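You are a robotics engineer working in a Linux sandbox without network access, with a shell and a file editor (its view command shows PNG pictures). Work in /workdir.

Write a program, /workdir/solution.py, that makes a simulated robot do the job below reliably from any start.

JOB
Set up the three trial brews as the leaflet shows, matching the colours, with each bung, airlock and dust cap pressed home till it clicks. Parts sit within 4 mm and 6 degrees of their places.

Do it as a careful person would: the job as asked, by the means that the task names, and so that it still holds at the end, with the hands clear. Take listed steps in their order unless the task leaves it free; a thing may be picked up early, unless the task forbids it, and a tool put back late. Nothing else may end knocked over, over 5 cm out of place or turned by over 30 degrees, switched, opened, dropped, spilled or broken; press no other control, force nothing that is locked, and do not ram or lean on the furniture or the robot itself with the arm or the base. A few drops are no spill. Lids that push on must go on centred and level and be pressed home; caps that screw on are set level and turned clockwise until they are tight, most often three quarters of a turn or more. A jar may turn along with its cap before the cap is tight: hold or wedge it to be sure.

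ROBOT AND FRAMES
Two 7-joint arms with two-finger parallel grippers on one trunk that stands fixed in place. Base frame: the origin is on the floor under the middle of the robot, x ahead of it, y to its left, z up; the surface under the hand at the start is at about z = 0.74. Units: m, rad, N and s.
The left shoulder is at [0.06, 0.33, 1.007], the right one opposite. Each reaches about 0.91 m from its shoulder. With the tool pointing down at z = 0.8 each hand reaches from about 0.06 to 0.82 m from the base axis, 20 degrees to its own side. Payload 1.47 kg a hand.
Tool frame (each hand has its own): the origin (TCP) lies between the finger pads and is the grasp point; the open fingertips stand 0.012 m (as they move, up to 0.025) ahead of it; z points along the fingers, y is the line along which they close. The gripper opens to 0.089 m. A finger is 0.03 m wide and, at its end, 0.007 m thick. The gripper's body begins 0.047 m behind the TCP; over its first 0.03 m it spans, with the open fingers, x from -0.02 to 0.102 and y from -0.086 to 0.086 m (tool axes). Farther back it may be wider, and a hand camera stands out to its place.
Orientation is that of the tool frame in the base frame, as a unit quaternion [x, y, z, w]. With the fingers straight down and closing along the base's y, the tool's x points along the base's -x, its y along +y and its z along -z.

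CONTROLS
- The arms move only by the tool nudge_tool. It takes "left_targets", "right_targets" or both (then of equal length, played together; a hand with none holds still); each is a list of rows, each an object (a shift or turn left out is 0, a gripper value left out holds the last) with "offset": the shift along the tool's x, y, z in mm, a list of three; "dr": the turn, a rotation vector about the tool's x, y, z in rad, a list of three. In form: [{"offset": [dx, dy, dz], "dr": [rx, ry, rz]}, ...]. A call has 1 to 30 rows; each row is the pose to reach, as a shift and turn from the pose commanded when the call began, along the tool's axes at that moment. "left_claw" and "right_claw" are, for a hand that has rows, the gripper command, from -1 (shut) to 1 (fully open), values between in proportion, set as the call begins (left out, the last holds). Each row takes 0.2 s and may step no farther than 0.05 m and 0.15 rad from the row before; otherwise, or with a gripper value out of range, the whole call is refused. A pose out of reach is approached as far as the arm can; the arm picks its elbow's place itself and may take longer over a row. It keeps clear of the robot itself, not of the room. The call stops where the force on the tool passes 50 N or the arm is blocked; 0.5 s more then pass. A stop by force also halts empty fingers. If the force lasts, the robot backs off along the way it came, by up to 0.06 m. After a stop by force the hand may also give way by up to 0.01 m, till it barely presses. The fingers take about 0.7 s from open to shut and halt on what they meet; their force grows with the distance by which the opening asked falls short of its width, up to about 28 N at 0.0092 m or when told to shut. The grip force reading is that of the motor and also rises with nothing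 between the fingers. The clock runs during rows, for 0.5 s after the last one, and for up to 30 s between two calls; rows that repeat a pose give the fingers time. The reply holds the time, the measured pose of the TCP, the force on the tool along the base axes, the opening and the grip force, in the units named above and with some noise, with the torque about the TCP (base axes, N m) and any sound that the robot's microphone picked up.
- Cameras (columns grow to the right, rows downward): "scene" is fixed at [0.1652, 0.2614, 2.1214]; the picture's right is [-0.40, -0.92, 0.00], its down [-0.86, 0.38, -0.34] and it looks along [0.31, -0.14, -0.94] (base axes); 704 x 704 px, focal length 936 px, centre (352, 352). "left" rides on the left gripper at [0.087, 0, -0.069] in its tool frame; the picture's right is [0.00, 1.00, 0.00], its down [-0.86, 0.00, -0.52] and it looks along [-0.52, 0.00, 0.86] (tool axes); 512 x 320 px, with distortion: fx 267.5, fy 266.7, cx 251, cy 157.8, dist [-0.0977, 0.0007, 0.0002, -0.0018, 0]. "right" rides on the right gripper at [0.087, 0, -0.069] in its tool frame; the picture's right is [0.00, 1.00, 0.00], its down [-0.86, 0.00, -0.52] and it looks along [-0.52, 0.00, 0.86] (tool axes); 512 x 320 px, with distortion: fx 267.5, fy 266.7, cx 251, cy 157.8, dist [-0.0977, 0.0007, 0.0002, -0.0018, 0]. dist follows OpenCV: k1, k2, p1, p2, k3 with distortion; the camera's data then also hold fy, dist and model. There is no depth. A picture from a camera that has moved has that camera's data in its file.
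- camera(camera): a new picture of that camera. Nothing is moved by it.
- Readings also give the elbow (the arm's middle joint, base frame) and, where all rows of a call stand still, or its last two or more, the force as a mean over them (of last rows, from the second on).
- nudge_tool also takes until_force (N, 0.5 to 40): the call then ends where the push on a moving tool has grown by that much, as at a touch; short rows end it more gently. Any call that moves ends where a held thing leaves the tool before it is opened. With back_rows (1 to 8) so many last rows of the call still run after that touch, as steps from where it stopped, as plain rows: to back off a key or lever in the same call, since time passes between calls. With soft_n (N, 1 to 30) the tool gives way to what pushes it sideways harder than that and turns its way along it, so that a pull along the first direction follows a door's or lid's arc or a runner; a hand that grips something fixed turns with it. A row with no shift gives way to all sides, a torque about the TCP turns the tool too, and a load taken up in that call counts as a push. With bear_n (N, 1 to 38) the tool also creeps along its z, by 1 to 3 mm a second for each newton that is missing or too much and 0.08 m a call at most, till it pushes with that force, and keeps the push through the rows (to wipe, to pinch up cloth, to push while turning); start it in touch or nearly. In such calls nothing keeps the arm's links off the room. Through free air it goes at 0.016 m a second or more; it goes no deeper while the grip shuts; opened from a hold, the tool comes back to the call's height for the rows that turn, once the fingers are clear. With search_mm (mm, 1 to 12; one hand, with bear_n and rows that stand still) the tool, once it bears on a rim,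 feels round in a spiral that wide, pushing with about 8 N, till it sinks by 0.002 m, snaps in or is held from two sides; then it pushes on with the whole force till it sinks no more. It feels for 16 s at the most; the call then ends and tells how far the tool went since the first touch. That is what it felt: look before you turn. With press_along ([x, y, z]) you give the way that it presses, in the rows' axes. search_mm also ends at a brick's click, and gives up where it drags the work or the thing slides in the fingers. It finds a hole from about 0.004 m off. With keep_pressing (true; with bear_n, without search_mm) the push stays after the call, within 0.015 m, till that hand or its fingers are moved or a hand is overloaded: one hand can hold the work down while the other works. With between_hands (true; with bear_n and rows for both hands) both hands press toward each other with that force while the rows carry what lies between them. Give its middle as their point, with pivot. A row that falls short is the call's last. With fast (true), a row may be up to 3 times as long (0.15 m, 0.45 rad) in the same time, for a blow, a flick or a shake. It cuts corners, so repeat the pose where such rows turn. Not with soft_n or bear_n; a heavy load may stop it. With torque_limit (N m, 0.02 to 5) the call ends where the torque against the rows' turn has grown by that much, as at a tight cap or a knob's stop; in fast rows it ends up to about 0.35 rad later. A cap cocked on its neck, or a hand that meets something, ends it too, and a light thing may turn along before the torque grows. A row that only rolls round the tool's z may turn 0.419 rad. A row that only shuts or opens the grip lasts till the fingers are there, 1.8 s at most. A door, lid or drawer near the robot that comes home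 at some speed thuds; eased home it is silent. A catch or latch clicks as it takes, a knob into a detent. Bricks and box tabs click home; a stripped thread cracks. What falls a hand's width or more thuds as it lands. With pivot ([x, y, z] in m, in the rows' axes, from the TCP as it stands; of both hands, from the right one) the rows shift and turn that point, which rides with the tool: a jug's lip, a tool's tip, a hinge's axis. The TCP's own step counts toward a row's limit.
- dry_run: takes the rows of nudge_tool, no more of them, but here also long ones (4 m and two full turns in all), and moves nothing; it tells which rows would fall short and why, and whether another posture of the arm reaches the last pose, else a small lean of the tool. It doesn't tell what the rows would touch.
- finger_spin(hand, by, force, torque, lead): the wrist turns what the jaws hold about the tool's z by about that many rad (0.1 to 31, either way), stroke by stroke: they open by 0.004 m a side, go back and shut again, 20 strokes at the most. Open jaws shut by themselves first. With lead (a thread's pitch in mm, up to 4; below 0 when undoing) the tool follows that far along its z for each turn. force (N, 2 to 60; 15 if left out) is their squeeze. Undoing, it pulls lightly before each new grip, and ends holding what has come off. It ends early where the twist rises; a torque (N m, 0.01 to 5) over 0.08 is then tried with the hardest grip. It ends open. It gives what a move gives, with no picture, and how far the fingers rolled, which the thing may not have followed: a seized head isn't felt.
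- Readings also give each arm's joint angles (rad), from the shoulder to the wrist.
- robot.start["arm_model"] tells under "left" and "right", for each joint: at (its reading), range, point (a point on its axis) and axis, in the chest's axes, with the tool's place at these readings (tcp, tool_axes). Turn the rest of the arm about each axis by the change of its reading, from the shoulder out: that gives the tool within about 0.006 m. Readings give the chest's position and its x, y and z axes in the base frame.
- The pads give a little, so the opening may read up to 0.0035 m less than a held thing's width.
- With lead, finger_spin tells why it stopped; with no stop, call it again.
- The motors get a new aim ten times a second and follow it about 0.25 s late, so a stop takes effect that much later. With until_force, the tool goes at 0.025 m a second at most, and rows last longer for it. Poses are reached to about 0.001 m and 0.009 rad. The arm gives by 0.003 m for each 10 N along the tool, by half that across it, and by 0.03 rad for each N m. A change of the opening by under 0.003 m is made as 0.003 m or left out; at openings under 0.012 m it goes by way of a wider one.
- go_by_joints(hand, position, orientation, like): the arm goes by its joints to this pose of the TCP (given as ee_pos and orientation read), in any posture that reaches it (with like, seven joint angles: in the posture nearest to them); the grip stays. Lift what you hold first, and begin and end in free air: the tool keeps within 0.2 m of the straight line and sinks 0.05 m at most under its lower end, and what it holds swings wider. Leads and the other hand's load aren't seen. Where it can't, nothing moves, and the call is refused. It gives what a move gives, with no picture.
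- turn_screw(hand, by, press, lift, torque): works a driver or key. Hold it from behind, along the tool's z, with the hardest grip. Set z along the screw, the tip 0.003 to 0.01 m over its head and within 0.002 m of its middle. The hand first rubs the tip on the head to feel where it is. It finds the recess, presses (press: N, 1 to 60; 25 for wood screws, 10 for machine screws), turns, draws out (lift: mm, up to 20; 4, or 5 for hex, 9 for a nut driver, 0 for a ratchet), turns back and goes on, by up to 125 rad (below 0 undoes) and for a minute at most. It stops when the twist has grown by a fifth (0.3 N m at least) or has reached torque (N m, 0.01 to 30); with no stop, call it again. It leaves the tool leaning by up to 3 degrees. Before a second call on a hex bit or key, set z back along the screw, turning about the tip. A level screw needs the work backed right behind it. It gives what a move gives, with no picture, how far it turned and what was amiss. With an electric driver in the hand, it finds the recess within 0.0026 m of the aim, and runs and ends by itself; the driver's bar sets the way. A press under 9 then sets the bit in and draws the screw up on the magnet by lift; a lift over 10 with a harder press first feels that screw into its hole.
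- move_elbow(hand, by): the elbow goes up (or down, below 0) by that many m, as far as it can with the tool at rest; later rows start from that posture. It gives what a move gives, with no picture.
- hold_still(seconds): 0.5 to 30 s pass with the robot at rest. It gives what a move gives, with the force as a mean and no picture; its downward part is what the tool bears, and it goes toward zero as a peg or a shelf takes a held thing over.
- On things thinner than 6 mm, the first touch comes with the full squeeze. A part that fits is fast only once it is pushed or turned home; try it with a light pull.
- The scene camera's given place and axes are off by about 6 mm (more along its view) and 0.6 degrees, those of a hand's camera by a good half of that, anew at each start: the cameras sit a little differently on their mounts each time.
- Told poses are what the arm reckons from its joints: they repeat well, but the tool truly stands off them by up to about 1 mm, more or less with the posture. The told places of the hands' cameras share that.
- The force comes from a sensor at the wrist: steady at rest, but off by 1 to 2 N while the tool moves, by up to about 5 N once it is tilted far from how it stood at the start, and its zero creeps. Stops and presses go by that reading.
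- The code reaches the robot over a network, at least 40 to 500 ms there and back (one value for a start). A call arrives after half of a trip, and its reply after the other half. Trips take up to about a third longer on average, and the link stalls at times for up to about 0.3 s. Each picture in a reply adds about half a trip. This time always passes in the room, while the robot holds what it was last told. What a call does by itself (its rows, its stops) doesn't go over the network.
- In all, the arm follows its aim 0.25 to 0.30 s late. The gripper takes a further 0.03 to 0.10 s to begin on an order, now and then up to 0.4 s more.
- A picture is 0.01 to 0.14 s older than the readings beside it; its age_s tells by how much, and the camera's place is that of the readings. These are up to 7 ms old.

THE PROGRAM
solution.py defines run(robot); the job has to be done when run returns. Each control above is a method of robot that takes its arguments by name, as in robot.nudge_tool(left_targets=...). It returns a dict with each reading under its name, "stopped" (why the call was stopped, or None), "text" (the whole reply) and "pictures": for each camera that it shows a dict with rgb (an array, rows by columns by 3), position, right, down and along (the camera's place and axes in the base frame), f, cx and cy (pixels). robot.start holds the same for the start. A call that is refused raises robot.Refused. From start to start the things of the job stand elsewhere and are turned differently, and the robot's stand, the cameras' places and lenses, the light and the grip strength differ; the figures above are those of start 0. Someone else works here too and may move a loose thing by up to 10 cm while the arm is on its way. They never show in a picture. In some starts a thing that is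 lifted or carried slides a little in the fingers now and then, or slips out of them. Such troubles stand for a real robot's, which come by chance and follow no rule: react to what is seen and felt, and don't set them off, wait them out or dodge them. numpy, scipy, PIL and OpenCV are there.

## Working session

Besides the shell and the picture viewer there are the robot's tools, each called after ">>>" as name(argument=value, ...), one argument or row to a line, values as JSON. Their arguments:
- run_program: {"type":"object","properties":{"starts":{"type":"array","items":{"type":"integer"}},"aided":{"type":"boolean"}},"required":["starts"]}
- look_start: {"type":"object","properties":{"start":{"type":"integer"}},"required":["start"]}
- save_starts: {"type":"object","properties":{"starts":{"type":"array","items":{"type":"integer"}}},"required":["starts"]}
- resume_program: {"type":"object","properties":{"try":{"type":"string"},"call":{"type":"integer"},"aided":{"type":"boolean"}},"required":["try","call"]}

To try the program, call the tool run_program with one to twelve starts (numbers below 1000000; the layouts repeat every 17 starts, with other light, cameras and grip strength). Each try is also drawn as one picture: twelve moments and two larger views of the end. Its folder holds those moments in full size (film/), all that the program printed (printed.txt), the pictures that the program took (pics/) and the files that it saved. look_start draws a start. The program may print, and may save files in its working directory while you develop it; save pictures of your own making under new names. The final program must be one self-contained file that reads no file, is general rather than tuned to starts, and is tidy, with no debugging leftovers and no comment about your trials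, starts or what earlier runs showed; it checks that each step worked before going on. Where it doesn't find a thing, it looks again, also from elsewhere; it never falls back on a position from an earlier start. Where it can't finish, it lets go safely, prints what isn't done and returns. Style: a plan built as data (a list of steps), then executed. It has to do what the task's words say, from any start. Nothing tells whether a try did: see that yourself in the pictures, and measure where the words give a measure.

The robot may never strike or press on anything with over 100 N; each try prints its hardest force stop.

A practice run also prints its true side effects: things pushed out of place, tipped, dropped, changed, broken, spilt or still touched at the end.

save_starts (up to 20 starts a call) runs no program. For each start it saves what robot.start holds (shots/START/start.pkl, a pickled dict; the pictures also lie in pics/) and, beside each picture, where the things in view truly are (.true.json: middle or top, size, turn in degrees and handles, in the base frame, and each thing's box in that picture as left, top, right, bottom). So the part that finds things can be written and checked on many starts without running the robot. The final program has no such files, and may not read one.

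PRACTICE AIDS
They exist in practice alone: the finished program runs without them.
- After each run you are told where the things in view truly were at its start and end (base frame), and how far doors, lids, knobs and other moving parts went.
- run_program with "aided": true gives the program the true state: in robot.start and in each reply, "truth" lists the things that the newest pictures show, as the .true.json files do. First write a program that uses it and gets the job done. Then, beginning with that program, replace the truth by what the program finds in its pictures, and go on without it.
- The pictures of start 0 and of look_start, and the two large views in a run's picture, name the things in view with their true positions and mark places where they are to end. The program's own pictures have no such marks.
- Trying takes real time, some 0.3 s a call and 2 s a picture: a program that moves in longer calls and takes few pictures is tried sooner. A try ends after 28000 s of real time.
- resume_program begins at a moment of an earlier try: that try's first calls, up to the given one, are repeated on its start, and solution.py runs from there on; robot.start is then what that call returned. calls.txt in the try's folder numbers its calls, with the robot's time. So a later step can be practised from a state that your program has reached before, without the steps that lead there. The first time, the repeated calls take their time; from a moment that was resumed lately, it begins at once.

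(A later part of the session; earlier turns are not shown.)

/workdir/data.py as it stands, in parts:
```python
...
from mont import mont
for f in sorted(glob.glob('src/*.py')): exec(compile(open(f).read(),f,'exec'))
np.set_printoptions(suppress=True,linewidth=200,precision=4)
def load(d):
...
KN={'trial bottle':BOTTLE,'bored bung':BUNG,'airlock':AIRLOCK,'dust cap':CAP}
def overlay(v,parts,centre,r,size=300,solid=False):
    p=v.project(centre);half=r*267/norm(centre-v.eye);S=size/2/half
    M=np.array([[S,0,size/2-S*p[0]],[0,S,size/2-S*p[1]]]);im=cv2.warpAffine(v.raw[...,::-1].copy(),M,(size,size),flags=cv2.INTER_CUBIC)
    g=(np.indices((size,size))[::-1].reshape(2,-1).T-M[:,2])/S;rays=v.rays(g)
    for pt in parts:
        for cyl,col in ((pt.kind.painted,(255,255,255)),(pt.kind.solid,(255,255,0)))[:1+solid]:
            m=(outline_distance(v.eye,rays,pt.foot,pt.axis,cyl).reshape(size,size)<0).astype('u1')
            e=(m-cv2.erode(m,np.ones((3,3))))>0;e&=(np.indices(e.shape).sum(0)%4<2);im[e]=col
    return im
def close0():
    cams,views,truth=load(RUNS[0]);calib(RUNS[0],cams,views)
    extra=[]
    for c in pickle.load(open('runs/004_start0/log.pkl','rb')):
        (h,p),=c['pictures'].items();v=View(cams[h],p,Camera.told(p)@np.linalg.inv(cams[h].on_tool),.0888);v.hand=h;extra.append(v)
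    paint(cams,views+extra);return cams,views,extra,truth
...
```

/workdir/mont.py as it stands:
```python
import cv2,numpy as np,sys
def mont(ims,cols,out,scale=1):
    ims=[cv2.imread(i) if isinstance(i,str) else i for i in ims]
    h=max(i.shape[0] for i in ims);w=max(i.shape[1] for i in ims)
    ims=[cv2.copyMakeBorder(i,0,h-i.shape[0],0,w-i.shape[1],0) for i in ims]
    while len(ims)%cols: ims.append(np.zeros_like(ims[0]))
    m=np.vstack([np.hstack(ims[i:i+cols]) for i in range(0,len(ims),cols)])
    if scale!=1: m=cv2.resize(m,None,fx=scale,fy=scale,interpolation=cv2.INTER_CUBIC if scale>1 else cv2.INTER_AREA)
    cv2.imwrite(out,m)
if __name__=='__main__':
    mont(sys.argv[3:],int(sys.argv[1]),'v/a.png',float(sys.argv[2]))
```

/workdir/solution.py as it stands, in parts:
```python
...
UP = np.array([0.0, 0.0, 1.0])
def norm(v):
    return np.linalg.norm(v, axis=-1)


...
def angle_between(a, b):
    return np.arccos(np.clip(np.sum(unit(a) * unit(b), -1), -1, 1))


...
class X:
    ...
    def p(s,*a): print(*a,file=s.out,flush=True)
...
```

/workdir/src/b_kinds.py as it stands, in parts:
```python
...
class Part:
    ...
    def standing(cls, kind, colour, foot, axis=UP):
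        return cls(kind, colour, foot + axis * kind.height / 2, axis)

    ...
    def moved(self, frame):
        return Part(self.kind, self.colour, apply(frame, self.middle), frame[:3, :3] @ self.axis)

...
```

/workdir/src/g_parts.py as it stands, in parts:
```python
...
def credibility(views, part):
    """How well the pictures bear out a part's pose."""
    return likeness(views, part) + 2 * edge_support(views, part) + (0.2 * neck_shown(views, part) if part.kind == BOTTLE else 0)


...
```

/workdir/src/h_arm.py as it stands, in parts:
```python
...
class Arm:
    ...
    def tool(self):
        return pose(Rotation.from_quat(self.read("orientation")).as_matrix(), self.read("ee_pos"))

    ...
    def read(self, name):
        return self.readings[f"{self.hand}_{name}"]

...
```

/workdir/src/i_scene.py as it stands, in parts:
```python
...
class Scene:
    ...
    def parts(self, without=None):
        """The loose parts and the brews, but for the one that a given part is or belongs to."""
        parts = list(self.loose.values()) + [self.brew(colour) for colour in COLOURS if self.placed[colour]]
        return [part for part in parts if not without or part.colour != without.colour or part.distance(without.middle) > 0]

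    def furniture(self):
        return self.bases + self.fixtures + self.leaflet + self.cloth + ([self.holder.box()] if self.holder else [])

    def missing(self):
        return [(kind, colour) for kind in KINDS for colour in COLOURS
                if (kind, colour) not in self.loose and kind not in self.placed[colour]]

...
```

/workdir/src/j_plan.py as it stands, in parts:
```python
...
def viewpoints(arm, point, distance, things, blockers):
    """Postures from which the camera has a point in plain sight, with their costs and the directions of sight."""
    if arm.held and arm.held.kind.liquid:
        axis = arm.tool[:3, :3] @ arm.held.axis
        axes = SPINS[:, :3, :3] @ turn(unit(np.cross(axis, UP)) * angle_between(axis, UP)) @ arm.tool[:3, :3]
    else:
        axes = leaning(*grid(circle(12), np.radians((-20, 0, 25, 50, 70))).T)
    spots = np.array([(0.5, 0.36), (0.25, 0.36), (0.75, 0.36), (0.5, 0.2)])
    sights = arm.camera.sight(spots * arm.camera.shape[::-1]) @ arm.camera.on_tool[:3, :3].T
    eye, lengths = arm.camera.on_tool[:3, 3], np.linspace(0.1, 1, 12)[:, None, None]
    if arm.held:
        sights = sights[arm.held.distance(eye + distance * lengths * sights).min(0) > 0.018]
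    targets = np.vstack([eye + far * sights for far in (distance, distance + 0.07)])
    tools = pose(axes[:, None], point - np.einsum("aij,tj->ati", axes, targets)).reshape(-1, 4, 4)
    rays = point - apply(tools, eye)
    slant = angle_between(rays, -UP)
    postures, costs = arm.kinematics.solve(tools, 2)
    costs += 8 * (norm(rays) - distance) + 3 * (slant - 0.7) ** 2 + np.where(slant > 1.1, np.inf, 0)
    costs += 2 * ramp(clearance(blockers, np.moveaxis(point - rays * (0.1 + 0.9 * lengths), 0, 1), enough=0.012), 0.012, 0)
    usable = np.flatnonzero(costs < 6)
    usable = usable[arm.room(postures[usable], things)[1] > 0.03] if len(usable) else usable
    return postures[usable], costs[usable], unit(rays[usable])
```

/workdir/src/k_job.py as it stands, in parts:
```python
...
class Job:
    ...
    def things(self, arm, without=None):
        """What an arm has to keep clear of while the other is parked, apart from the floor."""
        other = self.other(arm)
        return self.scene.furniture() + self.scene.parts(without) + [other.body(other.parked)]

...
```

```bash
cd /workdir && df -h . | tail -1; ls runs/013_start10 runs/013_start10/pics | head -30; cat > dev_tail.py <<'E'


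# ---- dev only
import time, pickle, sys, traceback, os, functools
np.set_printoptions(suppress=True, linewidth=200, precision=3)
TRUE_NAME = {"bottle": "trial bottle", "bung": "bored bung", "airlock": "airlock", "dust cap": "dust cap"}
class Dev:
    out = None; depth = 0; truth = {}; clock = 0; job = None; n = 0; fresh = []; pics = 0
def log(*a):
    print(f"{Dev.n:4d} {Dev.clock:5.0f} " + " " * Dev.depth + " ".join(str(x) for x in a), file=Dev.out, flush=True)
def mm(v): return np.round(1000 * np.asarray(v), 1).tolist()
def versus(part, fresh=False):
    s = f"{part} at {np.round(part.middle, 3).tolist()} lean {np.degrees(part.lean):.1f} az {np.degrees(np.arctan2(part.axis[1], part.axis[0])):.0f}"
    ts = [t for t in (Dev.fresh if fresh else [t for ts in Dev.truth.values() for t in ts]) if t["name"] == TRUE_NAME.get(part.kind.name)]
    if ts:
        t = min(ts, key=lambda t: norm(part.middle - t["centre"]))
        s += f" | ERR {mm(part.middle - t['centre'])} tilt {t['tilt']}"
    return s
def describe(r):
    if r is None: return None
    T = r.tool
    fam = tuple(x if isinstance(x, (str, int)) else round(float(x), 3) for x in r.hold.family)
    return f"{r.arm.hand[0]} fam{fam} c{r.cost:.1f}(h{r.hold.cost:.1f}) lean{np.degrees(angle_between(T[:3,2],-UP)):.0f} az{np.degrees(np.arctan2(T[1,2],T[0,2])):.0f} op{r.opening*1000:.0f}"
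class Proxy:
    def __init__(s, robot, record=True):
        s.robot, s.start, s.Refused = robot, robot.start, robot.Refused
        s.rec = open("rec.pkl", "wb") if record else None
        s.calls = open("calls.log" if record else os.devnull, "w")
        s.keep(("start", {}, robot.start))
    def keep(s, item):
        name, kw, r = item
        if isinstance(r, dict):
            Dev.clock = r.get("clock", Dev.clock)
            if r.get("truth"):
                Dev.fresh = r["truth"]
                for t in r["truth"]:
                    old = [o for o in Dev.truth.get(t["name"], []) if norm(np.array(o["centre"]) - t["centre"]) > 0.012]
                    Dev.truth[t["name"]] = old + [t]
            r = dict(r, pictures={h: {k: v for k, v in p.items() if k != "rgb"} for h, p in (r.get("pictures") or {}).items()})
        if s.rec: pickle.dump((name, kw, r), s.rec); s.rec.flush()
    def __getattr__(s, name):
        def call(**kw):
            try:
                r = getattr(s.robot, name)(**kw)
            except s.Refused as e:
                s.keep((name, kw, str(e))); log("REFUSED", name, e); raise
            Dev.n += 1
            s.keep((name, kw, r))
            h = kw.get("hand") or ("left" if "left_targets" in kw else "right")
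            if name not in ("camera", "hold_still"):
                rows = kw.get(h + "_targets")
                brief = {k: v for k, v in kw.items() if k not in ("hand", "like", "orientation", "position", h + "_targets", "press_along")}
                line = f"{name} {h} {len(rows) if rows else ''} {np.round(rows[-1]['offset'], 1).tolist() if rows else ''} {brief} -> {r[h + '_ee_pos']} F{r[h + '_force']} M{r[h + '_ft_torque']} gap {r[h + '_finger_gap']} {r['stopped'] or ''} {r.get('heard') or ''}"
                print(Dev.n, Dev.clock, line, file=s.calls, flush=True)
                if r.get("heard") or (r["stopped"] and "until_force" not in kw): log("!", r["stopped"] or "", r.get("heard") or "")
            return r
        return call
def trace(cls, name, before=None, after=None):
    inner = getattr(cls, name, None)
    if inner is None: return
    @functools.wraps(inner)
    def outer(self, *a, **k):
        if before: log(name, before(self, *a, **k)); Dev.depth += 1
        try:
            r = inner(self, *a, **k)
        except Trouble as e:
            if not getattr(e, "logged", 0): log("TROUBLE in", name, ":", e); e.logged = 1
            raise
        finally:
            if before: Dev.depth -= 1
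        if after:
            text = after(self, r, *a, **k)
            if text: log("=", name, text)
        return r
    setattr(cls, name, outer)
exec(DEV_TRACES)
real_run = run
def run(robot, record=True):
    Dev.out = open("log.txt", "w") if record else sys.stdout
    t0 = time.process_time()
    try:
        real_run(Proxy(robot, record))
    except Exception:
        log("CRASH", traceback.format_exc()); print("CRASH", traceback.format_exc()[-300:])
        if not record: raise
    import resource
    log("END cpu", round(time.process_time() - t0), "MB", resource.getrusage(resource.RUSAGE_SELF).ru_maxrss // 1024)
E
cat > dev_traces.py <<'E'
trace(Job, "survey", lambda s: setattr(Dev, "job", s) or "", lambda s, r: f"missing {[(k.name, c) for k, c in s.scene.missing()]} cam {[mm(a.camera.error) for a in s.arms]}")
trace(Job, "place", lambda s, k, c: f"{c} {k.name}")
trace(Job, "press", lambda s, k, c: f"{c} {k.name}")
trace(Job, "find", None, lambda s, r, k, c: versus(r[0]) + f" cred {credibility(s.scene.of(r[1], r[0]), r[0]):.2f}")
trace(Job, "choose", None, lambda s, r, *a: f"{r[0]:.1f} {describe(r[1])} | {describe(r[2])}")
trace(Job, "take", None, lambda s, r, p, v, reach: f"gap {reach.arm.gap:.4f}")
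trace(Job, "look_past", None, lambda s, r, arm: arm.held and versus(arm.held.moved(arm.tool), True) + f" in hand {mm(arm.held.middle)} {arm.held.axis}")
trace(Job, "replan", None, lambda s, r, *a: describe(r))
trace(Job, "aim", None, lambda s, r, *a: f"foot {mm(r.foot)} axis {r.axis}")
trace(Scene, "fit_brew", None, lambda s, r, v, c: versus(Part.standing(BOTTLE, c, r.foot, r.axis)) + f" cred {credibility(s.of(v, r), r):.2f}")
trace(Job, "enter", lambda s, arm, seated, k: mm(seated[:3, 3]), lambda s, r, arm, seated, k: f"off {mm(arm.tool[:3, 3] - seated[:3, 3])} F {arm.read('force')}")
trace(Job, "push", None, lambda s, r, arm, k, c: f"at {mm(arm.tool[:3, 3])} clicked {(k, c) in s.clicked}")
trace(Job, "set_aside", lambda s, *a: "")
trace(Job, "recover", lambda s, *a: "")
trace(Arm, "travel")
E
cat > build.py <<'E'
import glob,sys
s='\n\n'.join(open(f).read().strip('\n')+'\n' for f in sorted(glob.glob('src/*.py')))
if 'dev' in sys.argv: s+=open('dev_tail.py').read().replace('exec(DEV_TRACES)',open('dev_traces.py').read())
open('solution.py','w').write(s);compile(s,'solution.py','exec');print(len(s.split('\n')),'lines')
E
python3 build.py dev
```

```text
/dev/vda        252G  1.7G   80G   3% /
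runs/013_start10:
calls.txt
film
film.png
log.pkl
out.txt
pics
printed.txt
solution.py

runs/013_start10/pics:
181_right.json
181_right.png
184_right.json
184_right.png
190_right.json
190_right.png
193_right.json
193_right.png
200_right.json
200_right.png
203_right.json
203_right.png
205_right.json
205_right.png
208_right.json
208_right.png
210_right.json
210_right.png
213_right.json
1942 lines
```

>>> run_program(
  starts=[10,9],
  aided=true,
)

```text
start 10: the program ran to its end; ended at 444 s after 252 calls; force stops 0; side effects: none; picture: runs/014_start10/film.png
truly, at the start (base frame, m): bottle holder middle [0.554, -0.097, 0.76], turned -43.0 degrees; trial bottle middle [0.704, 0.166, 0.817], turned 92.0 degrees; trial bottle middle [0.553, 0.119, 0.817], turned 160.0 degrees; trial bottle middle [0.58, 0.22, 0.817], turned 76.0 degrees; bored bung middle [0.543, -0.511, 0.764], turned 27.0 degrees; airlock middle [0.455, -0.41, 0.755], turned -38.0 degrees; dust cap middle [0.639, -0.356, 0.756], turned 96.0 degrees; bored bung middle [0.571, -0.367, 0.764], turned 3.0 degrees; airlock middle [0.703, -0.41, 0.788], turned -90.0 degrees; dust cap middle [0.653, -0.487, 0.756], turned 171.0 degrees; bored bung middle [0.562, -0.438, 0.764], turned 6.0 degrees; airlock middle [0.773, -0.48, 0.755], turned 0.0 degrees; dust cap middle [0.636, -0.294, 0.754], turned -144.0 degrees; airlock board middle [0.628, -0.41, 0.756], turned -90.0 degrees; bottle board middle [0.633, 0.207, 0.745], turned -83.0 degrees
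truly, at the end (base frame, m): bottle holder middle [0.554, -0.097, 0.76], turned -43.0 degrees; trial bottle middle [0.412, 0.25, 0.807], turned 64.0 degrees; trial bottle middle [0.554, -0.098, 0.821], turned -169.0 degrees; trial bottle middle [0.49, 0.405, 0.807], turned 106.0 degrees; bored bung middle [0.543, -0.511, 0.764], turned 27.0 degrees; airlock middle [0.455, -0.41, 0.755], turned -38.0 degrees; dust cap middle [0.639, -0.356, 0.756], turned 96.0 degrees; bored bung middle [0.571, -0.367, 0.764], turned 3.0 degrees; airlock middle [0.703, -0.41, 0.788], turned -90.0 degrees; dust cap middle [0.653, -0.487, 0.756], turned 171.0 degrees; bored bung middle [0.562, -0.438, 0.764], turned 6.0 degrees; airlock middle [0.773, -0.48, 0.755], turned 0.0 degrees; dust cap middle [0.636, -0.294, 0.754], turned -144.0 degrees
there is no way to look at the red dot
there is no way to look at the yellow dot
there is no way to look at the blue dot
there is no way to look at the red dot
there is no way to look at the yellow dot
there is no way to look at the blue dot
there is no way to look at the red dot
there is no way to look at the blue dot

start 9: the program ran to its end; ended at 414 s after 275 calls; force stops 0; side effects: none; picture: runs/014_start9/film.png
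truly, at the start (base frame, m): bottle holder middle [0.65, -0.061, 0.76], turned -159.0 degrees; trial bottle middle [0.72, 0.212, 0.817], turned 35.0 degrees; trial bottle middle [0.582, 0.129, 0.817], turned 17.0 degrees; trial bottle middle [0.628, 0.291, 0.817], turned 166.0 degrees; bored bung middle [0.613, -0.347, 0.764], turned 51.0 degrees; airlock middle [0.819, -0.268, 0.755], turned 1.0 degrees; dust cap middle [0.672, -0.36, 0.756], turned -90.0 degrees; bored bung middle [0.574, -0.274, 0.764], turned -157.0 degrees; airlock middle [0.609, -0.45, 0.765], turned -4.0 degrees; dust cap middle [0.673, -0.449, 0.756], turned -110.0 degrees; bored bung middle [0.557, -0.409, 0.754], turned 91.0 degrees; airlock middle [0.816, -0.429, 0.755], turned -1.0 degrees; dust cap middle [0.654, -0.258, 0.756], turned -76.0 degrees; bottle board middle [0.681, 0.196, 0.745], turned -107.0 degrees; airlock board middle [0.677, -0.36, 0.756], turned -90.0 degrees
truly, at the end (base frame, m): bottle holder middle [0.65, -0.061, 0.76], turned -159.0 degrees; trial bottle middle [0.426, -0.246, 0.807], turned -24.0 degrees; trial bottle middle [0.65, -0.06, 0.821], turned -27.0 degrees; trial bottle middle [0.565, -0.092, 0.821], turned 89.0 degrees; bored bung middle [0.613, -0.347, 0.764], turned 51.0 degrees; airlock middle [0.819, -0.268, 0.755], turned 1.0 degrees; dust cap middle [0.672, -0.36, 0.756], turned -90.0 degrees; bored bung middle [0.574, -0.274, 0.764], turned -157.0 degrees; airlock middle [0.609, -0.45, 0.765], turned -4.0 degrees; dust cap middle [0.673, -0.449, 0.756], turned -110.0 degrees; bored bung middle [0.557, -0.409, 0.754], turned 91.0 degrees; airlock middle [0.816, -0.429, 0.755], turned -1.0 degrees; dust cap middle [0.654, -0.258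, 0.756], turned -76.0 degrees
there is no way to look at the red dot
there is no way to look at the red dot
there is no way to look at the red dot
there is no way to look at the red dot
there is no way to look at the red dot
there is no way to look at the red dot
there is no way to look at the red dot
```

```bash
cd /workdir
head -60 runs/014_start10/log.txt | cut -c1-230; tail -1 runs/014_start10/log.txt; ls runs/014_start10/pics | head -8; head -30 runs/014_start10/calls.txt | tail -5
```

```text
   0     0 survey 
  40    61 = survey missing [] cam [[3.5, -0.1, 0.5, -2.2, -4.5, -1.4], [0.7, 3.6, 3.4, -4.0, 2.5, -0.4]]
  40    61 place red bottle
  49   103  = find red bottle at [0.705, 0.166, 0.818] lean 0.0 az 0 | ERR [1.1, 0.1, 0.5] tilt 0 cred 1.06
  49   103  = choose 0.4 l fam(0.116, 15, 1) c0.2(h0.0) lean15 az-60 op48 | l fam(0.116, 15, 1) c0.2(h0.0) lean15 az-105 op48
  58   120  = take gap 0.0315
  58   120  TROUBLE in place : there is no way to look at the red dot
  58   120 recover 
  58   120  set_aside 
  58   120   = replan l fam() c0.2(h0.0) lean15 az-90 op50
  63   131 place yellow bottle
  73   142  = find yellow bottle at [0.554, 0.118, 0.818] lean 0.0 az 0 | ERR [1.0, -0.5, 0.5] tilt 0 cred 1.41
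  73   142  = choose 0.2 l fam(0.116, 15, 1) c0.1(h0.0) lean15 az0 op48 | l fam(0.116, 15, 1) c0.1(h0.0) lean15 az-15 op48
  81   157  = take gap 0.0308
  81   157  TROUBLE in place : there is no way to look at the yellow dot
  81   157 recover 
  81   157  set_aside 
  81   157   = replan l fam() c0.2(h0.0) lean15 az45 op49
  85   166 place blue bottle
  94   179  = find blue bottle at [0.581, 0.219, 0.818] lean 0.0 az 0 | ERR [0.5, -0.5, 0.5] tilt 0 cred 1.28
  94   179  = choose 0.5 l fam(0.116, 30, 1) c0.3(h0.1) lean30 az105 op48 | l fam(0.116, 30, 1) c0.3(h0.1) lean30 az0 op48
 103   195  = take gap 0.0315
 103   195  TROUBLE in place : there is no way to look at the blue dot
 103   195 recover 
 103   195  set_aside 
 103   195   = replan l fam() c0.2(h0.0) lean30 az120 op50
 107   204 place red bottle
 117   216  = find red bottle at [0.426, 0.26, 0.808] lean 0.0 az 0 | ERR [0.4, -0.3, 0.5] tilt 0 cred 1.17
 117   216  = choose 0.4 l fam(0.116, 0, 1) c0.2(h0.0) lean0 az0 op48 | l fam(0.116, 0, 1) c0.2(h0.0) lean0 az0 op48
 125   232  = take gap 0.0315
 125   232  TROUBLE in place : there is no way to look at the red dot
 125   232 recover 
 125   232  set_aside 
 125   232   = replan l fam() c0.1(h0.0) lean0 az90 op50
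 129   239 place yellow bottle
 138   251  = find yellow bottle at [0.361, 0.114, 0.808] lean 0.0 az 0 | ERR [1.0, -0.8, 0.5] tilt 0 cred 1.34
 138   251  = choose 0.3 r fam(0.116, 0, 1) c0.2(h0.0) lean0 az0 op48 | r fam(0.116, 0, 1) c0.1(h0.0) lean0 az0 op48
 147   270  = take gap 0.0315
 147   270  TROUBLE in place : there is no way to look at the yellow dot
 147   270 recover 
 147   270  set_aside 
 147   270   = replan r fam() c0.0(h0.0) lean0 az0 op50
 151   278 place blue bottle
 161   292  = find blue bottle at [0.559, 0.372, 0.808] lean 0.0 az 0 | ERR [0.4, -0.2, 0.5] tilt 0 cred 1.21
 161   292  = choose 0.4 l fam(0.116, 30, 1) c0.3(h0.1) lean30 az90 op48 | l fam(0.116, 30, 1) c0.2(h0.1) lean30 az-15 op48
 169   307  = take gap 0.0315
 169   307  TROUBLE in place : there is no way to look at the blue dot
 169   307 recover 
 169   307  set_aside 
 169   307   = replan l fam() c0.2(h0.0) lean30 az105 op50
 173   316 place red bottle
 182   328  = find red bottle at [0.427, 0.26, 0.808] lean 0.0 az 0 | ERR [0.5, -0.0, 0.5] tilt 0 cred 1.24
 182   328  = choose 0.2 l fam(0.116, 0, 1) c0.1(h0.0) lean0 az0 op48 | l fam(0.116, 0, 1) c0.1(h0.0) lean0 az0 op48
 190   343  = take gap 0.0308
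 190   343  TROUBLE in place : there is no way to look at the red dot
 190   343 recover 
 190   343  set_aside 
 190   343   = replan l fam() c0.0(h0.0) lean0 az135 op49
 193   350 place yellow bottle
 203   362  = find yellow bottle at [0.361, 0.114, 0.808] lean 0.0 az 0 | ERR [0.7, -0.7, 0.5] tilt 0 cred 1.50
 252   444 END cpu 63 MB 261
000_left.json
000_left.png
000_right.json
000_right.png
000_scene.json
000_scene.png
005_right.json
005_right.png
26 40.5 s camera
27 42.8 s go_by_joints
28 44.9 s go_by_joints
29 46.1 s hold_still
30 46.4 s camera
```

```bash
cd /workdir && cat > replay.py <<'E'
# usage: exec(open('replay.py').read()); job=replay('runs/014_start10', stop, own=True)  -> runs till call number `stop`, namespace G
import pickle,glob,sys,time,cv2,numpy as np,io,contextlib
from mont import mont
class Stop(BaseException): pass
def records(d):
    f=open(d+'/rec.pkl','rb');out=[]
    while True:
        try: out.append(pickle.load(f))
        except Exception: return out
class Replayer:
    class Refused(Exception): pass
    def __init__(s,d,stop):
        s.d,s.stop,s.n,s.i=d,stop,0,0;s.rec=records(d);s.start=s.fill(s.rec[0][2]);s.files=sorted(glob.glob(d+'/pics/*.png'))[3:]
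    def fill(s,r):
        for h,p in r['pictures'].items(): p['rgb']=cv2.imread(f'{s.d}/pics/000_{h}.png' if s.i==0 else s.files.pop(0))[...,::-1].copy()
        return r
    def __getattr__(s,name):
        def call(**kw):
            s.i+=1
            if s.n>=s.stop or s.i>=len(s.rec): raise Stop()
            nm,k,r=s.rec[s.i]
            if nm!=name: print('DIVERGED at',s.n,nm,name);raise Stop()
            if isinstance(r,str): raise s.Refused(r)
            s.n+=1;return s.fill(r)
        return call
def replay(d,stop=10**9,own=True,quiet=True,patch=None):
    G=globals()
    if own: exec(compile(open(d+'/solution.py').read(),d+'/solution.py','exec'),G)
    else: exec(compile(open('solution.py').read(),'solution.py','exec'),G)
    if patch: patch()
    try:
        with contextlib.redirect_stdout(io.StringIO()) if quiet else contextlib.nullcontext(): G['run'](Replayer(d,stop),record=False)
    except Stop as e:
        G['FRAMES']={};tb=e.__traceback__
        while tb: G['FRAMES'][tb.tb_frame.f_code.co_name]=dict(tb.tb_frame.f_locals);tb=tb.tb_next
    Dev.out=sys.stdout
    return Dev.job
src=open('data.py').read();exec(src[src.index('def overlay'):src.index('def close0')]);exec(src[src.index('def eov'):])
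E
python3 - <<'E'
s=open('/workdir/src/j_plan.py').read()
s=s.replace("spots = np.array([(0.5, 0.36), (0.25, 0.36), (0.75, 0.36), (0.5, 0.2)])","spots = np.array([(0.5, 0.36), (0.25, 0.36), (0.75, 0.36), (0.5, 0.2), (0.3, 0.15), (0.7, 0.15)])")
s=s.replace("for far in (distance, distance + 0.07)])","for far in distance + np.array((0, 0.06, 0.12))])")
open('/workdir/src/j_plan.py','w').write(s)
E
python3 build.py dev; cat > t2.py <<'E'
exec(open('replay.py').read())
t0=time.time();job=replay('runs/014_start10',58);print(time.time()-t0)
arm=job.arms[0];print(arm.held.middle,arm.held.axis)
exec(open('src/j_plan.py').read())
part=job.scene.holder.dot('red')
for dist in (0.18,0.24):
    p,c,s=viewpoints(arm,part.middle,dist,job.things(arm)+job.scene.floor,job.scene.furniture()+job.scene.parts());print(len(p),np.sort(c)[:10])
E
python3 t2.py
```

```text
1942 lines
40.08776235580444
[-0.015 -0.     0.066] [ 0.261  0.    -0.965]
44 [1.11  1.117 1.129 1.144 1.15  1.151 1.154 1.156 1.159 1.164]
90 [0.63  0.637 0.649 0.664 0.67  0.671 0.674 0.676 0.679 0.684]
```

>>> run_program(
  starts=[10,9,5,4],
  aided=true,
)

```text
start 10: the program ran to its end; ended at 557 s after 361 calls; force stops 0; side effects: none; picture: runs/015_start10/film.png
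truly, at the start (base frame, m): bottle holder middle [0.554, -0.097, 0.76], turned -43.0 degrees; trial bottle middle [0.704, 0.166, 0.817], turned 92.0 degrees; trial bottle middle [0.553, 0.119, 0.817], turned 160.0 degrees; trial bottle middle [0.58, 0.22, 0.817], turned 76.0 degrees; bored bung middle [0.543, -0.511, 0.764], turned 27.0 degrees; airlock middle [0.455, -0.41, 0.755], turned -38.0 degrees; dust cap middle [0.639, -0.356, 0.756], turned 96.0 degrees; bored bung middle [0.571, -0.367, 0.764], turned 3.0 degrees; airlock middle [0.703, -0.41, 0.788], turned -90.0 degrees; dust cap middle [0.653, -0.487, 0.756], turned 171.0 degrees; bored bung middle [0.562, -0.438, 0.764], turned 6.0 degrees; airlock middle [0.773, -0.48, 0.755], turned 0.0 degrees; dust cap middle [0.636, -0.294, 0.754], turned -144.0 degrees; airlock board middle [0.628, -0.41, 0.756], turned -90.0 degrees; bottle board middle [0.633, 0.207, 0.745], turned -83.0 degrees
truly, at the end (base frame, m): bottle holder middle [0.555, -0.097, 0.76], turned -43.0 degrees; trial bottle middle [0.49, -0.035, 0.821], turned 64.0 degrees; trial bottle middle [0.555, -0.098, 0.821], turned 161.0 degrees; trial bottle middle [0.621, -0.158, 0.821], turned 78.0 degrees; airlock middle [0.397, -0.437, 0.754], turned 126.0 degrees; dust cap middle [0.639, -0.356, 0.756], turned 96.0 degrees; bored bung middle [0.504, -0.274, 0.754], turned -96.0 degrees; airlock middle [0.703, -0.41, 0.788], turned -90.0 degrees; dust cap middle [0.653, -0.487, 0.756], turned 171.0 degrees; bored bung middle [0.621, -0.158, 0.889], turned 96.0 degrees; airlock middle [0.773, -0.48, 0.755], turned 0.0 degrees; dust cap middle [0.636, -0.294, 0.754], turned -144.0 degrees
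the hand was stopped (stopped in row 2 (right hand): the held thing left the tool; the commanded pose is now the measured one)
the holder is not where it was
the holder is not where it was
the holder is not where it was
the holder is not where it was
the holder is not where it was
the holder is not where it was
the holder is not where it was

start 9: the program ran to its end; ended at 780 s after 558 calls; force stops 0; side effects: none; picture: runs/015_start9/film.png
truly, at the start (base frame, m): bottle holder middle [0.65, -0.061, 0.76], turned -159.0 degrees; trial bottle middle [0.72, 0.212, 0.817], turned 35.0 degrees; trial bottle middle [0.582, 0.129, 0.817], turned 17.0 degrees; trial bottle middle [0.628, 0.291, 0.817], turned 166.0 degrees; bored bung middle [0.613, -0.347, 0.764], turned 51.0 degrees; airlock middle [0.819, -0.268, 0.755], turned 1.0 degrees; dust cap middle [0.672, -0.36, 0.756], turned -90.0 degrees; bored bung middle [0.574, -0.274, 0.764], turned -157.0 degrees; airlock middle [0.609, -0.45, 0.765], turned -4.0 degrees; dust cap middle [0.673, -0.449, 0.756], turned -110.0 degrees; bored bung middle [0.557, -0.409, 0.754], turned 91.0 degrees; airlock middle [0.816, -0.429, 0.755], turned -1.0 degrees; dust cap middle [0.654, -0.258, 0.756], turned -76.0 degrees; bottle board middle [0.681, 0.196, 0.745], turned -107.0 degrees; airlock board middle [0.677, -0.36, 0.756], turned -90.0 degrees
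truly, at the end (base frame, m): bottle holder middle [0.652, -0.06, 0.76], turned -159.0 degrees; trial bottle middle [0.736, -0.027, 0.821], turned 17.0 degrees; trial bottle middle [0.652, -0.059, 0.821], turned 1.0 degrees; trial bottle middle [0.568, -0.091, 0.821], turned 167.0 degrees; bored bung middle [0.736, -0.027, 0.889], turned 152.0 degrees; airlock middle [0.736, -0.027, 0.919], turned -15.0 degrees; dust cap middle [0.736, -0.027, 0.954], turned 15.0 degrees; bored bung middle [0.652, -0.059, 0.889], turned -77.0 degrees; airlock middle [0.652, -0.059, 0.919], turned -88.0 degrees; dust cap middle [0.652, -0.059, 0.954], turned -94.0 degrees; bored bung middle [0.568, -0.091, 0.889], turned 139.0 degrees; airlock middle [0.568, -0.091, 0.919], turned 47.0 degrees; dust cap middle [0.568, -0.091, 0.954], turned -18.0 degrees

start 5: the program ran to its end; ended at 675 s after 500 calls; force stops 0; side effects: none; picture: runs/015_start5/film.png
truly, at the start (base frame, m): bottle holder middle [0.617, -0.102, 0.76], turned 103.0 degrees; trial bottle middle [0.599, 0.279, 0.817], turned 8.0 degrees; trial bottle middle [0.578, 0.115, 0.817], turned -165.0 degrees; trial bottle middle [0.473, 0.238, 0.817], turned 174.0 degrees; bored bung middle [0.473, -0.487, 0.764], turned -119.0 degrees; airlock middle [0.723, -0.335, 0.755], turned -3.0 degrees; dust cap middle [0.571, -0.395, 0.756], turned -91.0 degrees; bored bung middle [0.468, -0.313, 0.764], turned 36.0 degrees; airlock middle [0.651, -0.397, 0.788], turned -91.0 degrees; dust cap middle [0.538, -0.483, 0.756], turned -134.0 degrees; bored bung middle [0.514, -0.378, 0.764], turned 149.0 degrees; airlock middle [0.646, -0.538, 0.755], turned -84.0 degrees; dust cap middle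 [0.575, -0.291, 0.756], turned 97.0 degrees; bottle board middle [0.545, 0.191, 0.745], turned -97.0 degrees; airlock board middle [0.576, -0.395, 0.756], turned -91.0 degrees
truly, at the end (base frame, m): bottle holder middle [0.62, -0.101, 0.76], turned 103.0 degrees; trial bottle middle [0.641, -0.189, 0.821], turned 23.0 degrees; trial bottle middle [0.621, -0.1, 0.821], turned 166.0 degrees; trial bottle middle [0.6, -0.013, 0.821], turned 174.0 degrees; bored bung middle [0.641, -0.189, 0.889], turned -46.0 degrees; airlock middle [0.723, -0.335, 0.755], turned -3.0 degrees; dust cap middle [0.571, -0.395, 0.756], turned -91.0 degrees; bored bung middle [0.85, 0.127, 0.755], turned -149.0 degrees; airlock middle [0.651, -0.397, 0.788], turned -91.0 degrees; dust cap middle [0.538, -0.483, 0.756], turned -134.0 degrees; bored bung middle [0.6, -0.013, 0.889], turned 133.0 degrees; airlock middle [0.646, -0.538, 0.755], turned -84.0 degrees; dust cap middle [0.575, -0.291, 0.756], turned 97.0 degrees
the hand was stopped (stopped in row 2 (right hand): the held thing left the tool; the commanded pose is now the measured one)
the hand was stopped (stopped in row 2 (right hand): the held thing left the tool; the commanded pose is now the measured one)
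the hand was stopped (stopped in row 2 (right hand): the held thing left the tool; the commanded pose is now the measured one)
the hand was stopped (stopped in row 2 (right hand): the held thing left the tool; the commanded pose is now the measured one)
the hand was stopped (stopped in row 2 (right hand): the held thing left the tool; the commanded pose is now the measured one)
the hand was stopped (stopped in row 2 (right hand): the held thing left the tool; the commanded pose is now the measured one)
the hand was stopped (stopped in row 2 (right hand): the held thing left the tool; the commanded pose is now the measured one)

start 4: the program ran to its end; ended at 219 s after 128 calls; force stops 0; side effects: none; picture: runs/015_start4/film.png
truly, at the start (base frame, m): bottle holder middle [0.521, 0.057, 0.76], turned -7.0 degrees; trial bottle middle [0.593, 0.579, 0.769], turned 1.0 degrees; trial bottle middle [0.554, 0.303, 0.817], turned 102.0 degrees; trial bottle middle [0.616, 0.404, 0.817], turned -19.0 degrees; bored bung middle [0.458, -0.219, 0.764], turned -122.0 degrees; airlock middle [0.679, -0.173, 0.788], turned -118.0 degrees; dust cap middle [0.585, -0.216, 0.756], turned 19.0 degrees; bored bung middle [0.546, -0.103, 0.764], turned -118.0 degrees; airlock middle [0.646, -0.237, 0.788], turned -118.0 degrees; dust cap middle [0.548, -0.281, 0.756], turned -21.0 degrees; bored bung middle [0.47, -0.144, 0.754], turned -165.0 degrees; airlock middle [0.707, -0.335, 0.755], turned 144.0 degrees; dust cap middle [0.641, -0.103, 0.754], turned -102.0 degrees; airlock board middle [0.579, -0.202, 0.756], turned -118.0 degrees; bottle board middle [0.565, 0.39, 0.745], turned -90.0 degrees; gingham napkin middle [0.576, -0.518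, 0.761], its own corners [[0.541, -0.467, 0.74], [0.487, -0.539, 0.74], [0.686, -0.616, 0.74], [0.647, -0.449, 0.74]], 32% lying open
truly, at the end (base frame, m): bottle holder middle [0.52, 0.055, 0.76], turned -6.0 degrees; trial bottle middle [0.4, 0.3, 0.769], turned -179.0 degrees; trial bottle middle [0.526, 0.155, 0.783], turned 127.0 degrees; trial bottle middle [0.61, 0.046, 0.821], turned -2.0 degrees; bored bung middle [0.458, -0.219, 0.764], turned -122.0 degrees; airlock middle [0.679, -0.173, 0.788], turned -118.0 degrees; dust cap middle [0.585, -0.216, 0.756], turned 19.0 degrees; bored bung middle [0.546, -0.103, 0.764], turned -118.0 degrees; airlock middle [0.646, -0.237, 0.788], turned -118.0 degrees; dust cap middle [0.548, -0.281, 0.756], turned -21.0 degrees; bored bung middle [0.47, -0.144, 0.754], turned -165.0 degrees; airlock middle [0.707, -0.335, 0.755], turned 144.0 degrees; dust cap middle [0.641, -0.103, 0.754], turned -102.0 degrees; bottle board middle [0.565, 0.39, 0.745], turned -90.0 degrees
there is no way to look at the red dot
the yellow bottle slipped out of the fingers
there is no way to look at the red dot
CRASH places[-1].tolist(), like=goal.tolist(),
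                        orientation=Rotation.from_matrix(tools[-1, :3, :3]).as_quat().tolist())
  File "solution.py", line 1130, in call
    raise Trouble(f"the {lost} slipped out of the fingers")
<run_path>.Trouble: the red bottle slipped out of the fingers
```

```bash
cd /workdir && sed -n '3,200p' runs/015_start9/log.txt | grep -v "replan\|= take\|= choose" | cut -c1-200 | awk 'NR>20' | head -120
```

```text
 149   228  = look_past blue bottle at [0.594, 0.049, 0.887] lean 0.4 az -39 | ERR [1.2, -1.4, 0.2] tilt 0 in hand [-13.3, -0.2, 67.4] [ 0.266  0.001 -0.964]
 152   231  = look_past blue bottle at [0.395, -0.04, 0.892] lean 0.0 az -130 | ERR [-0.0, -1.7, 0.9] tilt 1 in hand [-13.3, -0.3, 67.5] [ 0.264  0.001 -0.965]
 152   231  = aim foot [565.6, -93.0, 754.0] axis [0. 0. 1.]
 156   235  = look_past blue bottle at [0.566, -0.093, 0.897] lean 0.3 az 110 | ERR [0.8, -1.8, 0.6] tilt 1 in hand [-13.0, -0.2, 67.5] [ 0.26   0.    -0.966]
 156   235  = aim foot [565.7, -93.0, 754.0] axis [0. 0. 1.]
 156   235  enter [563.0, -88.8, 890.1]
 160   240  = enter off [1.0, -0.4, 0.7] F [0.4, -0.3, 2.2]
 162   243 place red bung
 172   255  = find red bung at [0.611, -0.346, 0.764] lean 0.0 az 0 | ERR [-2.0, 1.5, 0.0] tilt 0 cred 1.56
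 184   274  = look_past red bung at [0.619, 0.043, 0.876] lean 15.2 az 150 | ERR [-1.8, 0.5, -2.6] tilt 20 in hand [-7.2, -0.1, 30.2] [ 0.571  0.004 -0.821]
 188   281  = look_past red bung at [0.736, -0.145, 0.91] lean 9.2 az 29 | ERR [-3.0, 0.3, -4.3] tilt 5 in hand [-8.2, -0.6, 31.7] [ 0.562  0.006 -0.827]
 188   281  = fit_brew red bottle at [0.733, -0.027, 0.821] lean 0.4 az -126 | ERR [-1.4, 1.2, -0.1] tilt 0 cred 1.10
 188   281  = aim foot [732.4, -27.2, 874.4] axis [-0.005 -0.006  1.   ]
 192   285  = look_past red bung at [0.732, -0.028, 0.963] lean 0.9 az 17 | ERR [-2.8, 0.4, -5.4] tilt 5 in hand [-9.1, -0.5, 32.5] [ 0.583  0.005 -0.813]
 192   285  = fit_brew red bottle at [0.733, -0.027, 0.821] lean 0.5 az -115 | ERR [-1.4, 1.2, -0.1] tilt 0 cred 1.10
 192   285  = aim foot [732.4, -27.2, 874.4] axis [-0.004 -0.009  1.   ]
 192   285  enter [722.5, -33.8, 920.0]
 194   289  = enter off [0.2, 0.4, 4.9] F [0.3, 0.2, 1.8]
 196   297  ! stopped in row 16 (right hand): the arm was blocked; the commanded pose is now the measured one snap
 196   297  = push at [726.3, -31.5, 892.1] clicked True
 198   299 press red bung
 198   299 place yellow bung
 208   310  = find yellow bung at [0.572, -0.273, 0.764] lean 0.0 az 0 | ERR [-2.3, 1.5, 0.0] tilt 0 cred 1.57
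 219   324  = look_past yellow bung at [0.593, -0.144, 0.924] lean 1.8 az -41 | ERR [-5.9, 3.3, -4.7] tilt 0 in hand [-0.5, 0.1, 32.4] [ 0.029  0.004 -1.   ]
 223   328  = look_past yellow bung at [0.588, 0.035, 0.921] lean 1.7 az 26 | ERR [-5.0, -2.4, -5.2] tilt 0 in hand [0.2, 0.2, 32.9] [ 0.03   0.004 -1.   ]
 223   328  = fit_brew yellow bottle at [0.648, -0.06, 0.822] lean 0.2 az -76 | ERR [-2.6, 1.4, 0.5] tilt 0 cred 1.37
 223   328  = aim foot [648.5, -59.8, 875.0] axis [ 0.001 -0.004  1.   ]
 226   331  = look_past yellow bung at [0.648, -0.059, 0.965] lean 3.2 az -144 | ERR [-5.1, 0.3, -4.0] tilt 2 in hand [0.7, -1.0, 32.0] [-0.022  0.012 -1.   ]
 226   331  = fit_brew yellow bottle at [0.648, -0.06, 0.822] lean 0.2 az -70 | ERR [-2.7, 1.3, 0.6] tilt 0 cred 1.23
 226   331  = aim foot [648.4, -59.9, 875.1] axis [ 0.001 -0.004  1.   ]
 226   331  enter [648.7, -60.6, 921.1]
 240   346  = enter off [-1.6, -0.6, 6.0] F [-0.4, -0.1, 0.1]
 242   353  !  snap
 242   353  = push at [650.1, -58.7, 913.7] clicked True
 245   358 press yellow bung
 245   358 place blue bung
 254   369  = find blue bung at [0.555, -0.408, 0.754] lean 0.0 az 0 | ERR [-2.1, 1.5, 0.0] tilt 0 cred 1.68
 265   386  = look_past blue bung at [0.506, -0.175, 0.924] lean 1.4 az 162 | ERR [-5.3, 2.7, -3.8] tilt 0 in hand [-3.9, 0.4, 31.7] [-0.021  0.002 -1.   ]
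 269   390  = look_past blue bung at [0.554, 0.02, 0.922] lean 2.4 az -18 | ERR [-5.5, 0.9, -4.5] tilt 1 in hand [-3.4, 0.0, 32.4] [ 0.037  0.009 -0.999]
 269   390  = fit_brew blue bottle at [0.565, -0.09, 0.821] lean 0.2 az -37 | ERR [-2.4, 1.8, 0.5] tilt 0 cred 1.27
 269   390  = aim foot [564.8, -90.3, 875.0] axis [ 0.003 -0.002  1.   ]
 272   392  = look_past blue bung at [0.566, -0.09, 0.966] lean 2.0 az 174 | ERR [-4.4, 1.3, -1.7] tilt 2 in hand [-2.7, -0.2, 30.1] [-0.     0.005 -1.   ]
 272   392  = fit_brew blue bottle at [0.565, -0.09, 0.821] lean 0.2 az -37 | ERR [-2.4, 1.8, 0.5] tilt 0 cred 1.16
 272   392  = aim foot [564.8, -90.3, 875.0] axis [ 0.003 -0.002  1.   ]
 272   392  enter [567.6, -90.5, 919.0]
 286   407  = enter off [-1.5, 0.4, 8.3] F [-0.4, -0.1, 0.7]
 288   414  !  snap
 288   414  = push at [569.9, -89.1, 914.0] clicked True
 291   419 press blue bung
 291   419 place blue airlock
 300   429  = find blue airlock at [0.814, -0.428, 0.755] lean 87.6 az 89 | ERR [-2.1, 1.3, 0.3] tilt 90 cred 1.11
 311   445  = look_past blue airlock at [0.641, -0.165, 0.95] lean 91.9 az 60 | ERR [-1.3, 0.8, 0.2] tilt 93 in hand [-24.2, -0.4, 18.5] [0.999 0.006 0.033]
 314   449  = look_past blue airlock at [0.526, -0.251, 0.841] lean 21.8 az 120 | ERR [-0.2, 2.3, -0.7] tilt 23 in hand [-24.0, 0.4, 20.1] [0.999 0.002 0.032]
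 314   449  = fit_brew blue bottle at [0.566, -0.091, 0.822] lean 0.7 az -57 | ERR [-1.2, 1.5, 0.7] tilt 0 cred 1.45
 314   449  = aim foot [566.2, -91.1, 883.2] axis [ 0.006 -0.01   1.   ]
 318   453  = look_past blue airlock at [0.567, -0.092, 0.994] lean 0.3 az -74 | ERR [-0.5, 2.3, -0.0] tilt 1 in hand [-23.9, 0.3, 19.8] [0.999 0.003 0.036]
 318   453  = fit_brew blue bottle at [0.566, -0.091, 0.822] lean 0.7 az -56 | ERR [-1.2, 1.5, 0.7] tilt 0 cred 1.45
 318   453  = aim foot [566.2, -91.1, 883.2] axis [ 0.007 -0.01   1.   ]
 318   453  enter [576.5, -109.8, 942.2]
 320   457  = enter off [-0.4, 0.3, 1.8] F [2.8, 1.5, 0.5]
 321   461  !  snap
 321   461  = push at [576.9, -108.9, 942.0] clicked True
 324   464 press blue airlock
 324   464 place red airlock
 334   477  = find red airlock at [0.818, -0.265, 0.755] lean 90.3 az -89 | ERR [-0.8, 2.9, 0.5] tilt 91 cred 1.04
 345   494  = look_past red airlock at [0.817, -0.265, 0.828] lean 90.2 az -89 | ERR [-0.9, 1.1, -1.0] tilt 91 in hand [-10.2, -0.2, 14.0] [0. 1. 0.]
 345   494  set_aside 
 360   514  = find red airlock at [0.45, -0.249, 0.756] lean 90.2 az -91 | ERR [-2.5, 2.6, 1.9] tilt 90 cred 1.42
 373   531  = look_past red airlock at [0.652, -0.013, 0.984] lean 94.9 az -91 | ERR [-2.4, 3.4, 1.1] tilt 95 in hand [-11.0, 1.3, 22.2] [ 0.965  0.011 -0.261]
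 377   536  = look_past red airlock at [0.598, 0.06, 0.837] lean 5.0 az -38 | ERR [-1.4, 0.8, -0.7] tilt 5 in hand [-9.6, 0.0, 21.4] [ 0.966  0.011 -0.259]
 377   536  = fit_brew red bottle at [0.733, -0.025, 0.822] lean 0.2 az -167 | ERR [-2.9, 2.4, 0.8] tilt 0 cred 1.16
 377   536  = aim foot [732.9, -24.7, 883.3] axis [-0.004 -0.001  1.   ]
 381   539  = look_past red airlock at [0.734, -0.024, 0.993] lean 1.8 az -48 | ERR [-1.2, 0.6, -1.8] tilt 0 in hand [-10.2, -0.1, 22.4] [ 0.973  0.013 -0.23 ]
 381   539  = fit_brew red bottle at [0.733, -0.025, 0.822] lean 0.4 az 152 | ERR [-2.6, 2.0, 0.6] tilt 0 cred 1.10
 381   539  = aim foot [733.1, -24.8, 883.1] axis [-0.005  0.003  1.   ]
 381   539  enter [716.0, -14.9, 934.1]
 385   545  = enter off [0.4, -0.2, -0.5] F [1.0, -2.7, 5.7]
 386   549  !  snap
 386   549  = push at [718.4, -16.5, 931.2] clicked True
 389   552 press red airlock
 389   552 place yellow airlock
 409   578  = find yellow airlock at [0.622, -0.389, 0.766] lean 90.1 az -102 | ERR [-1.9, 3.9, 1.6] tilt 90 cred 1.10
 420   593  = look_past yellow airlock at [0.655, -0.105, 0.961] lean 94.3 az -91 | ERR [-1.7, 3.2, 1.1] tilt 95 in hand [-10.1, 1.1, 21.2] [ 0.964  0.008 -0.267]
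 421   595  REFUSED go_by_joints it found no way there; nothing moved
 421   595  TROUBLE in travel : a move was refused (it found no way there; nothing moved)
 422   596  REFUSED go_by_joints it found no way there; nothing moved
 422   596  TROUBLE in travel : a move was refused (it found no way there; nothing moved)
 422   596  REFUSED go_by_joints it found no way there; nothing moved
 422   596  TROUBLE in travel : a move was refused (it found no way there; nothing moved)
 422   596  REFUSED go_by_joints it found no way there; nothing moved
 422   596  TROUBLE in travel : a move was refused (it found no way there; nothing moved)
 422   596  REFUSED go_by_joints it found no way there; nothing moved
 422   596  TROUBLE in travel : a move was refused (it found no way there; nothing moved)
 422   596  REFUSED go_by_joints it found no way there; nothing moved
 422   596  TROUBLE in travel : a move was refused (it found no way there; nothing moved)
 426   602  = look_past yellow airlock at [0.546, -0.011, 0.944] lean 74.2 az 60 | ERR [-1.5, -0.1, 0.1] tilt 75 in hand [-7.7, -0.0, 21.3] [ 0.962  0.009 -0.273]
 426   602  = fit_brew yellow bottle at [0.649, -0.058, 0.822] lean 0.1 az 21 | ERR [-1.9, 1.6, 0.5] tilt 0 cred 1.36
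 426   602  = aim foot [649.2, -58.4, 883.0] axis [0.001 0.    1.   ]
 431   608  = look_past yellow airlock at [0.648, -0.057, 0.993] lean 0.6 az 82 | ERR [-0.8, 1.9, -0.9] tilt 1 in hand [-7.5, 0.1, 22.4] [ 0.965  0.01  -0.264]
 431   608  = fit_brew yellow bottle at [0.649, -0.058, 0.822] lean 0.1 az 31 | ERR [-1.9, 1.8, 0.5] tilt 0 cred 1.37
 431   608  = aim foot [649.3, -58.2, 883.0] axis [0.002 0.001 1.   ]
 431   608  enter [654.4, -77.1, 932.2]
 433   612  = enter off [0.6, -0.2, 0.8] F [3.1, 1.3, 4.9]
 435   620  !  snap
 435   620  = push at [656.3, -76.2, 930.8] clicked True
 438   624 press yellow airlock
 438   624 place red dust cap
 448   635  = find red dust cap at [0.671, -0.359, 0.756] lean 0.0 az 0 | ERR [-1.1, 1.0, 0.5] tilt 0 cred 1.64
 461   655  = look_past red dust cap at [0.596, 0.059, 0.934] lean 12.7 az 150 | ERR [-1.4, 0.9, 1.4] tilt 20 in hand [-11.2, 0.1, 22.7] [ 0.606  0.002 -0.795]
 465   661  = look_past red dust cap at [0.734, -0.158, 0.975] lean 6.4 az 29 | ERR [-0.9, 1.1, -1.6] tilt 5 in hand [-13.0, -0.4, 24.3] [ 0.521  0.001 -0.854]
 465   661  = fit_brew red bottle at [0.734, -0.026, 0.821] lean 0.1 az -60 | ERR [-1.8, 1.0, 0.5] tilt 0 cred 1.09
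 465   661  = aim foot [734.3, -26.1, 948.0] axis [ 0.001 -0.001  1.   ]
 469   665  = look_past red dust cap at [0.733, -0.028, 1.024] lean 1.8 az 10 | ERR [-3.2, 0.2, -4.6] tilt 1 in hand [-16.6, -0.5, 26.4] [ 0.542  0.01  -0.84 ]
 469   665  = fit_brew red bottle at [0.734, -0.026, 0.821] lean 0.1 az -67 | ERR [-1.8, 1.2, 0.5] tilt 0 cred 0.94
 469   665  = aim foot [734.3, -26.0, 948.0] axis [ 0.001 -0.002  1.   ]
 469   665  enter [734.1, -26.5, 985.7]
 473   671  = enter off [-0.1, -0.0, -3.9] F [0.5, 0.2, 1.1]
 474   674  !  snap
 474   674  = push at [736.3, -24.9, 979.8] clicked True
 477   678 press red dust cap
```

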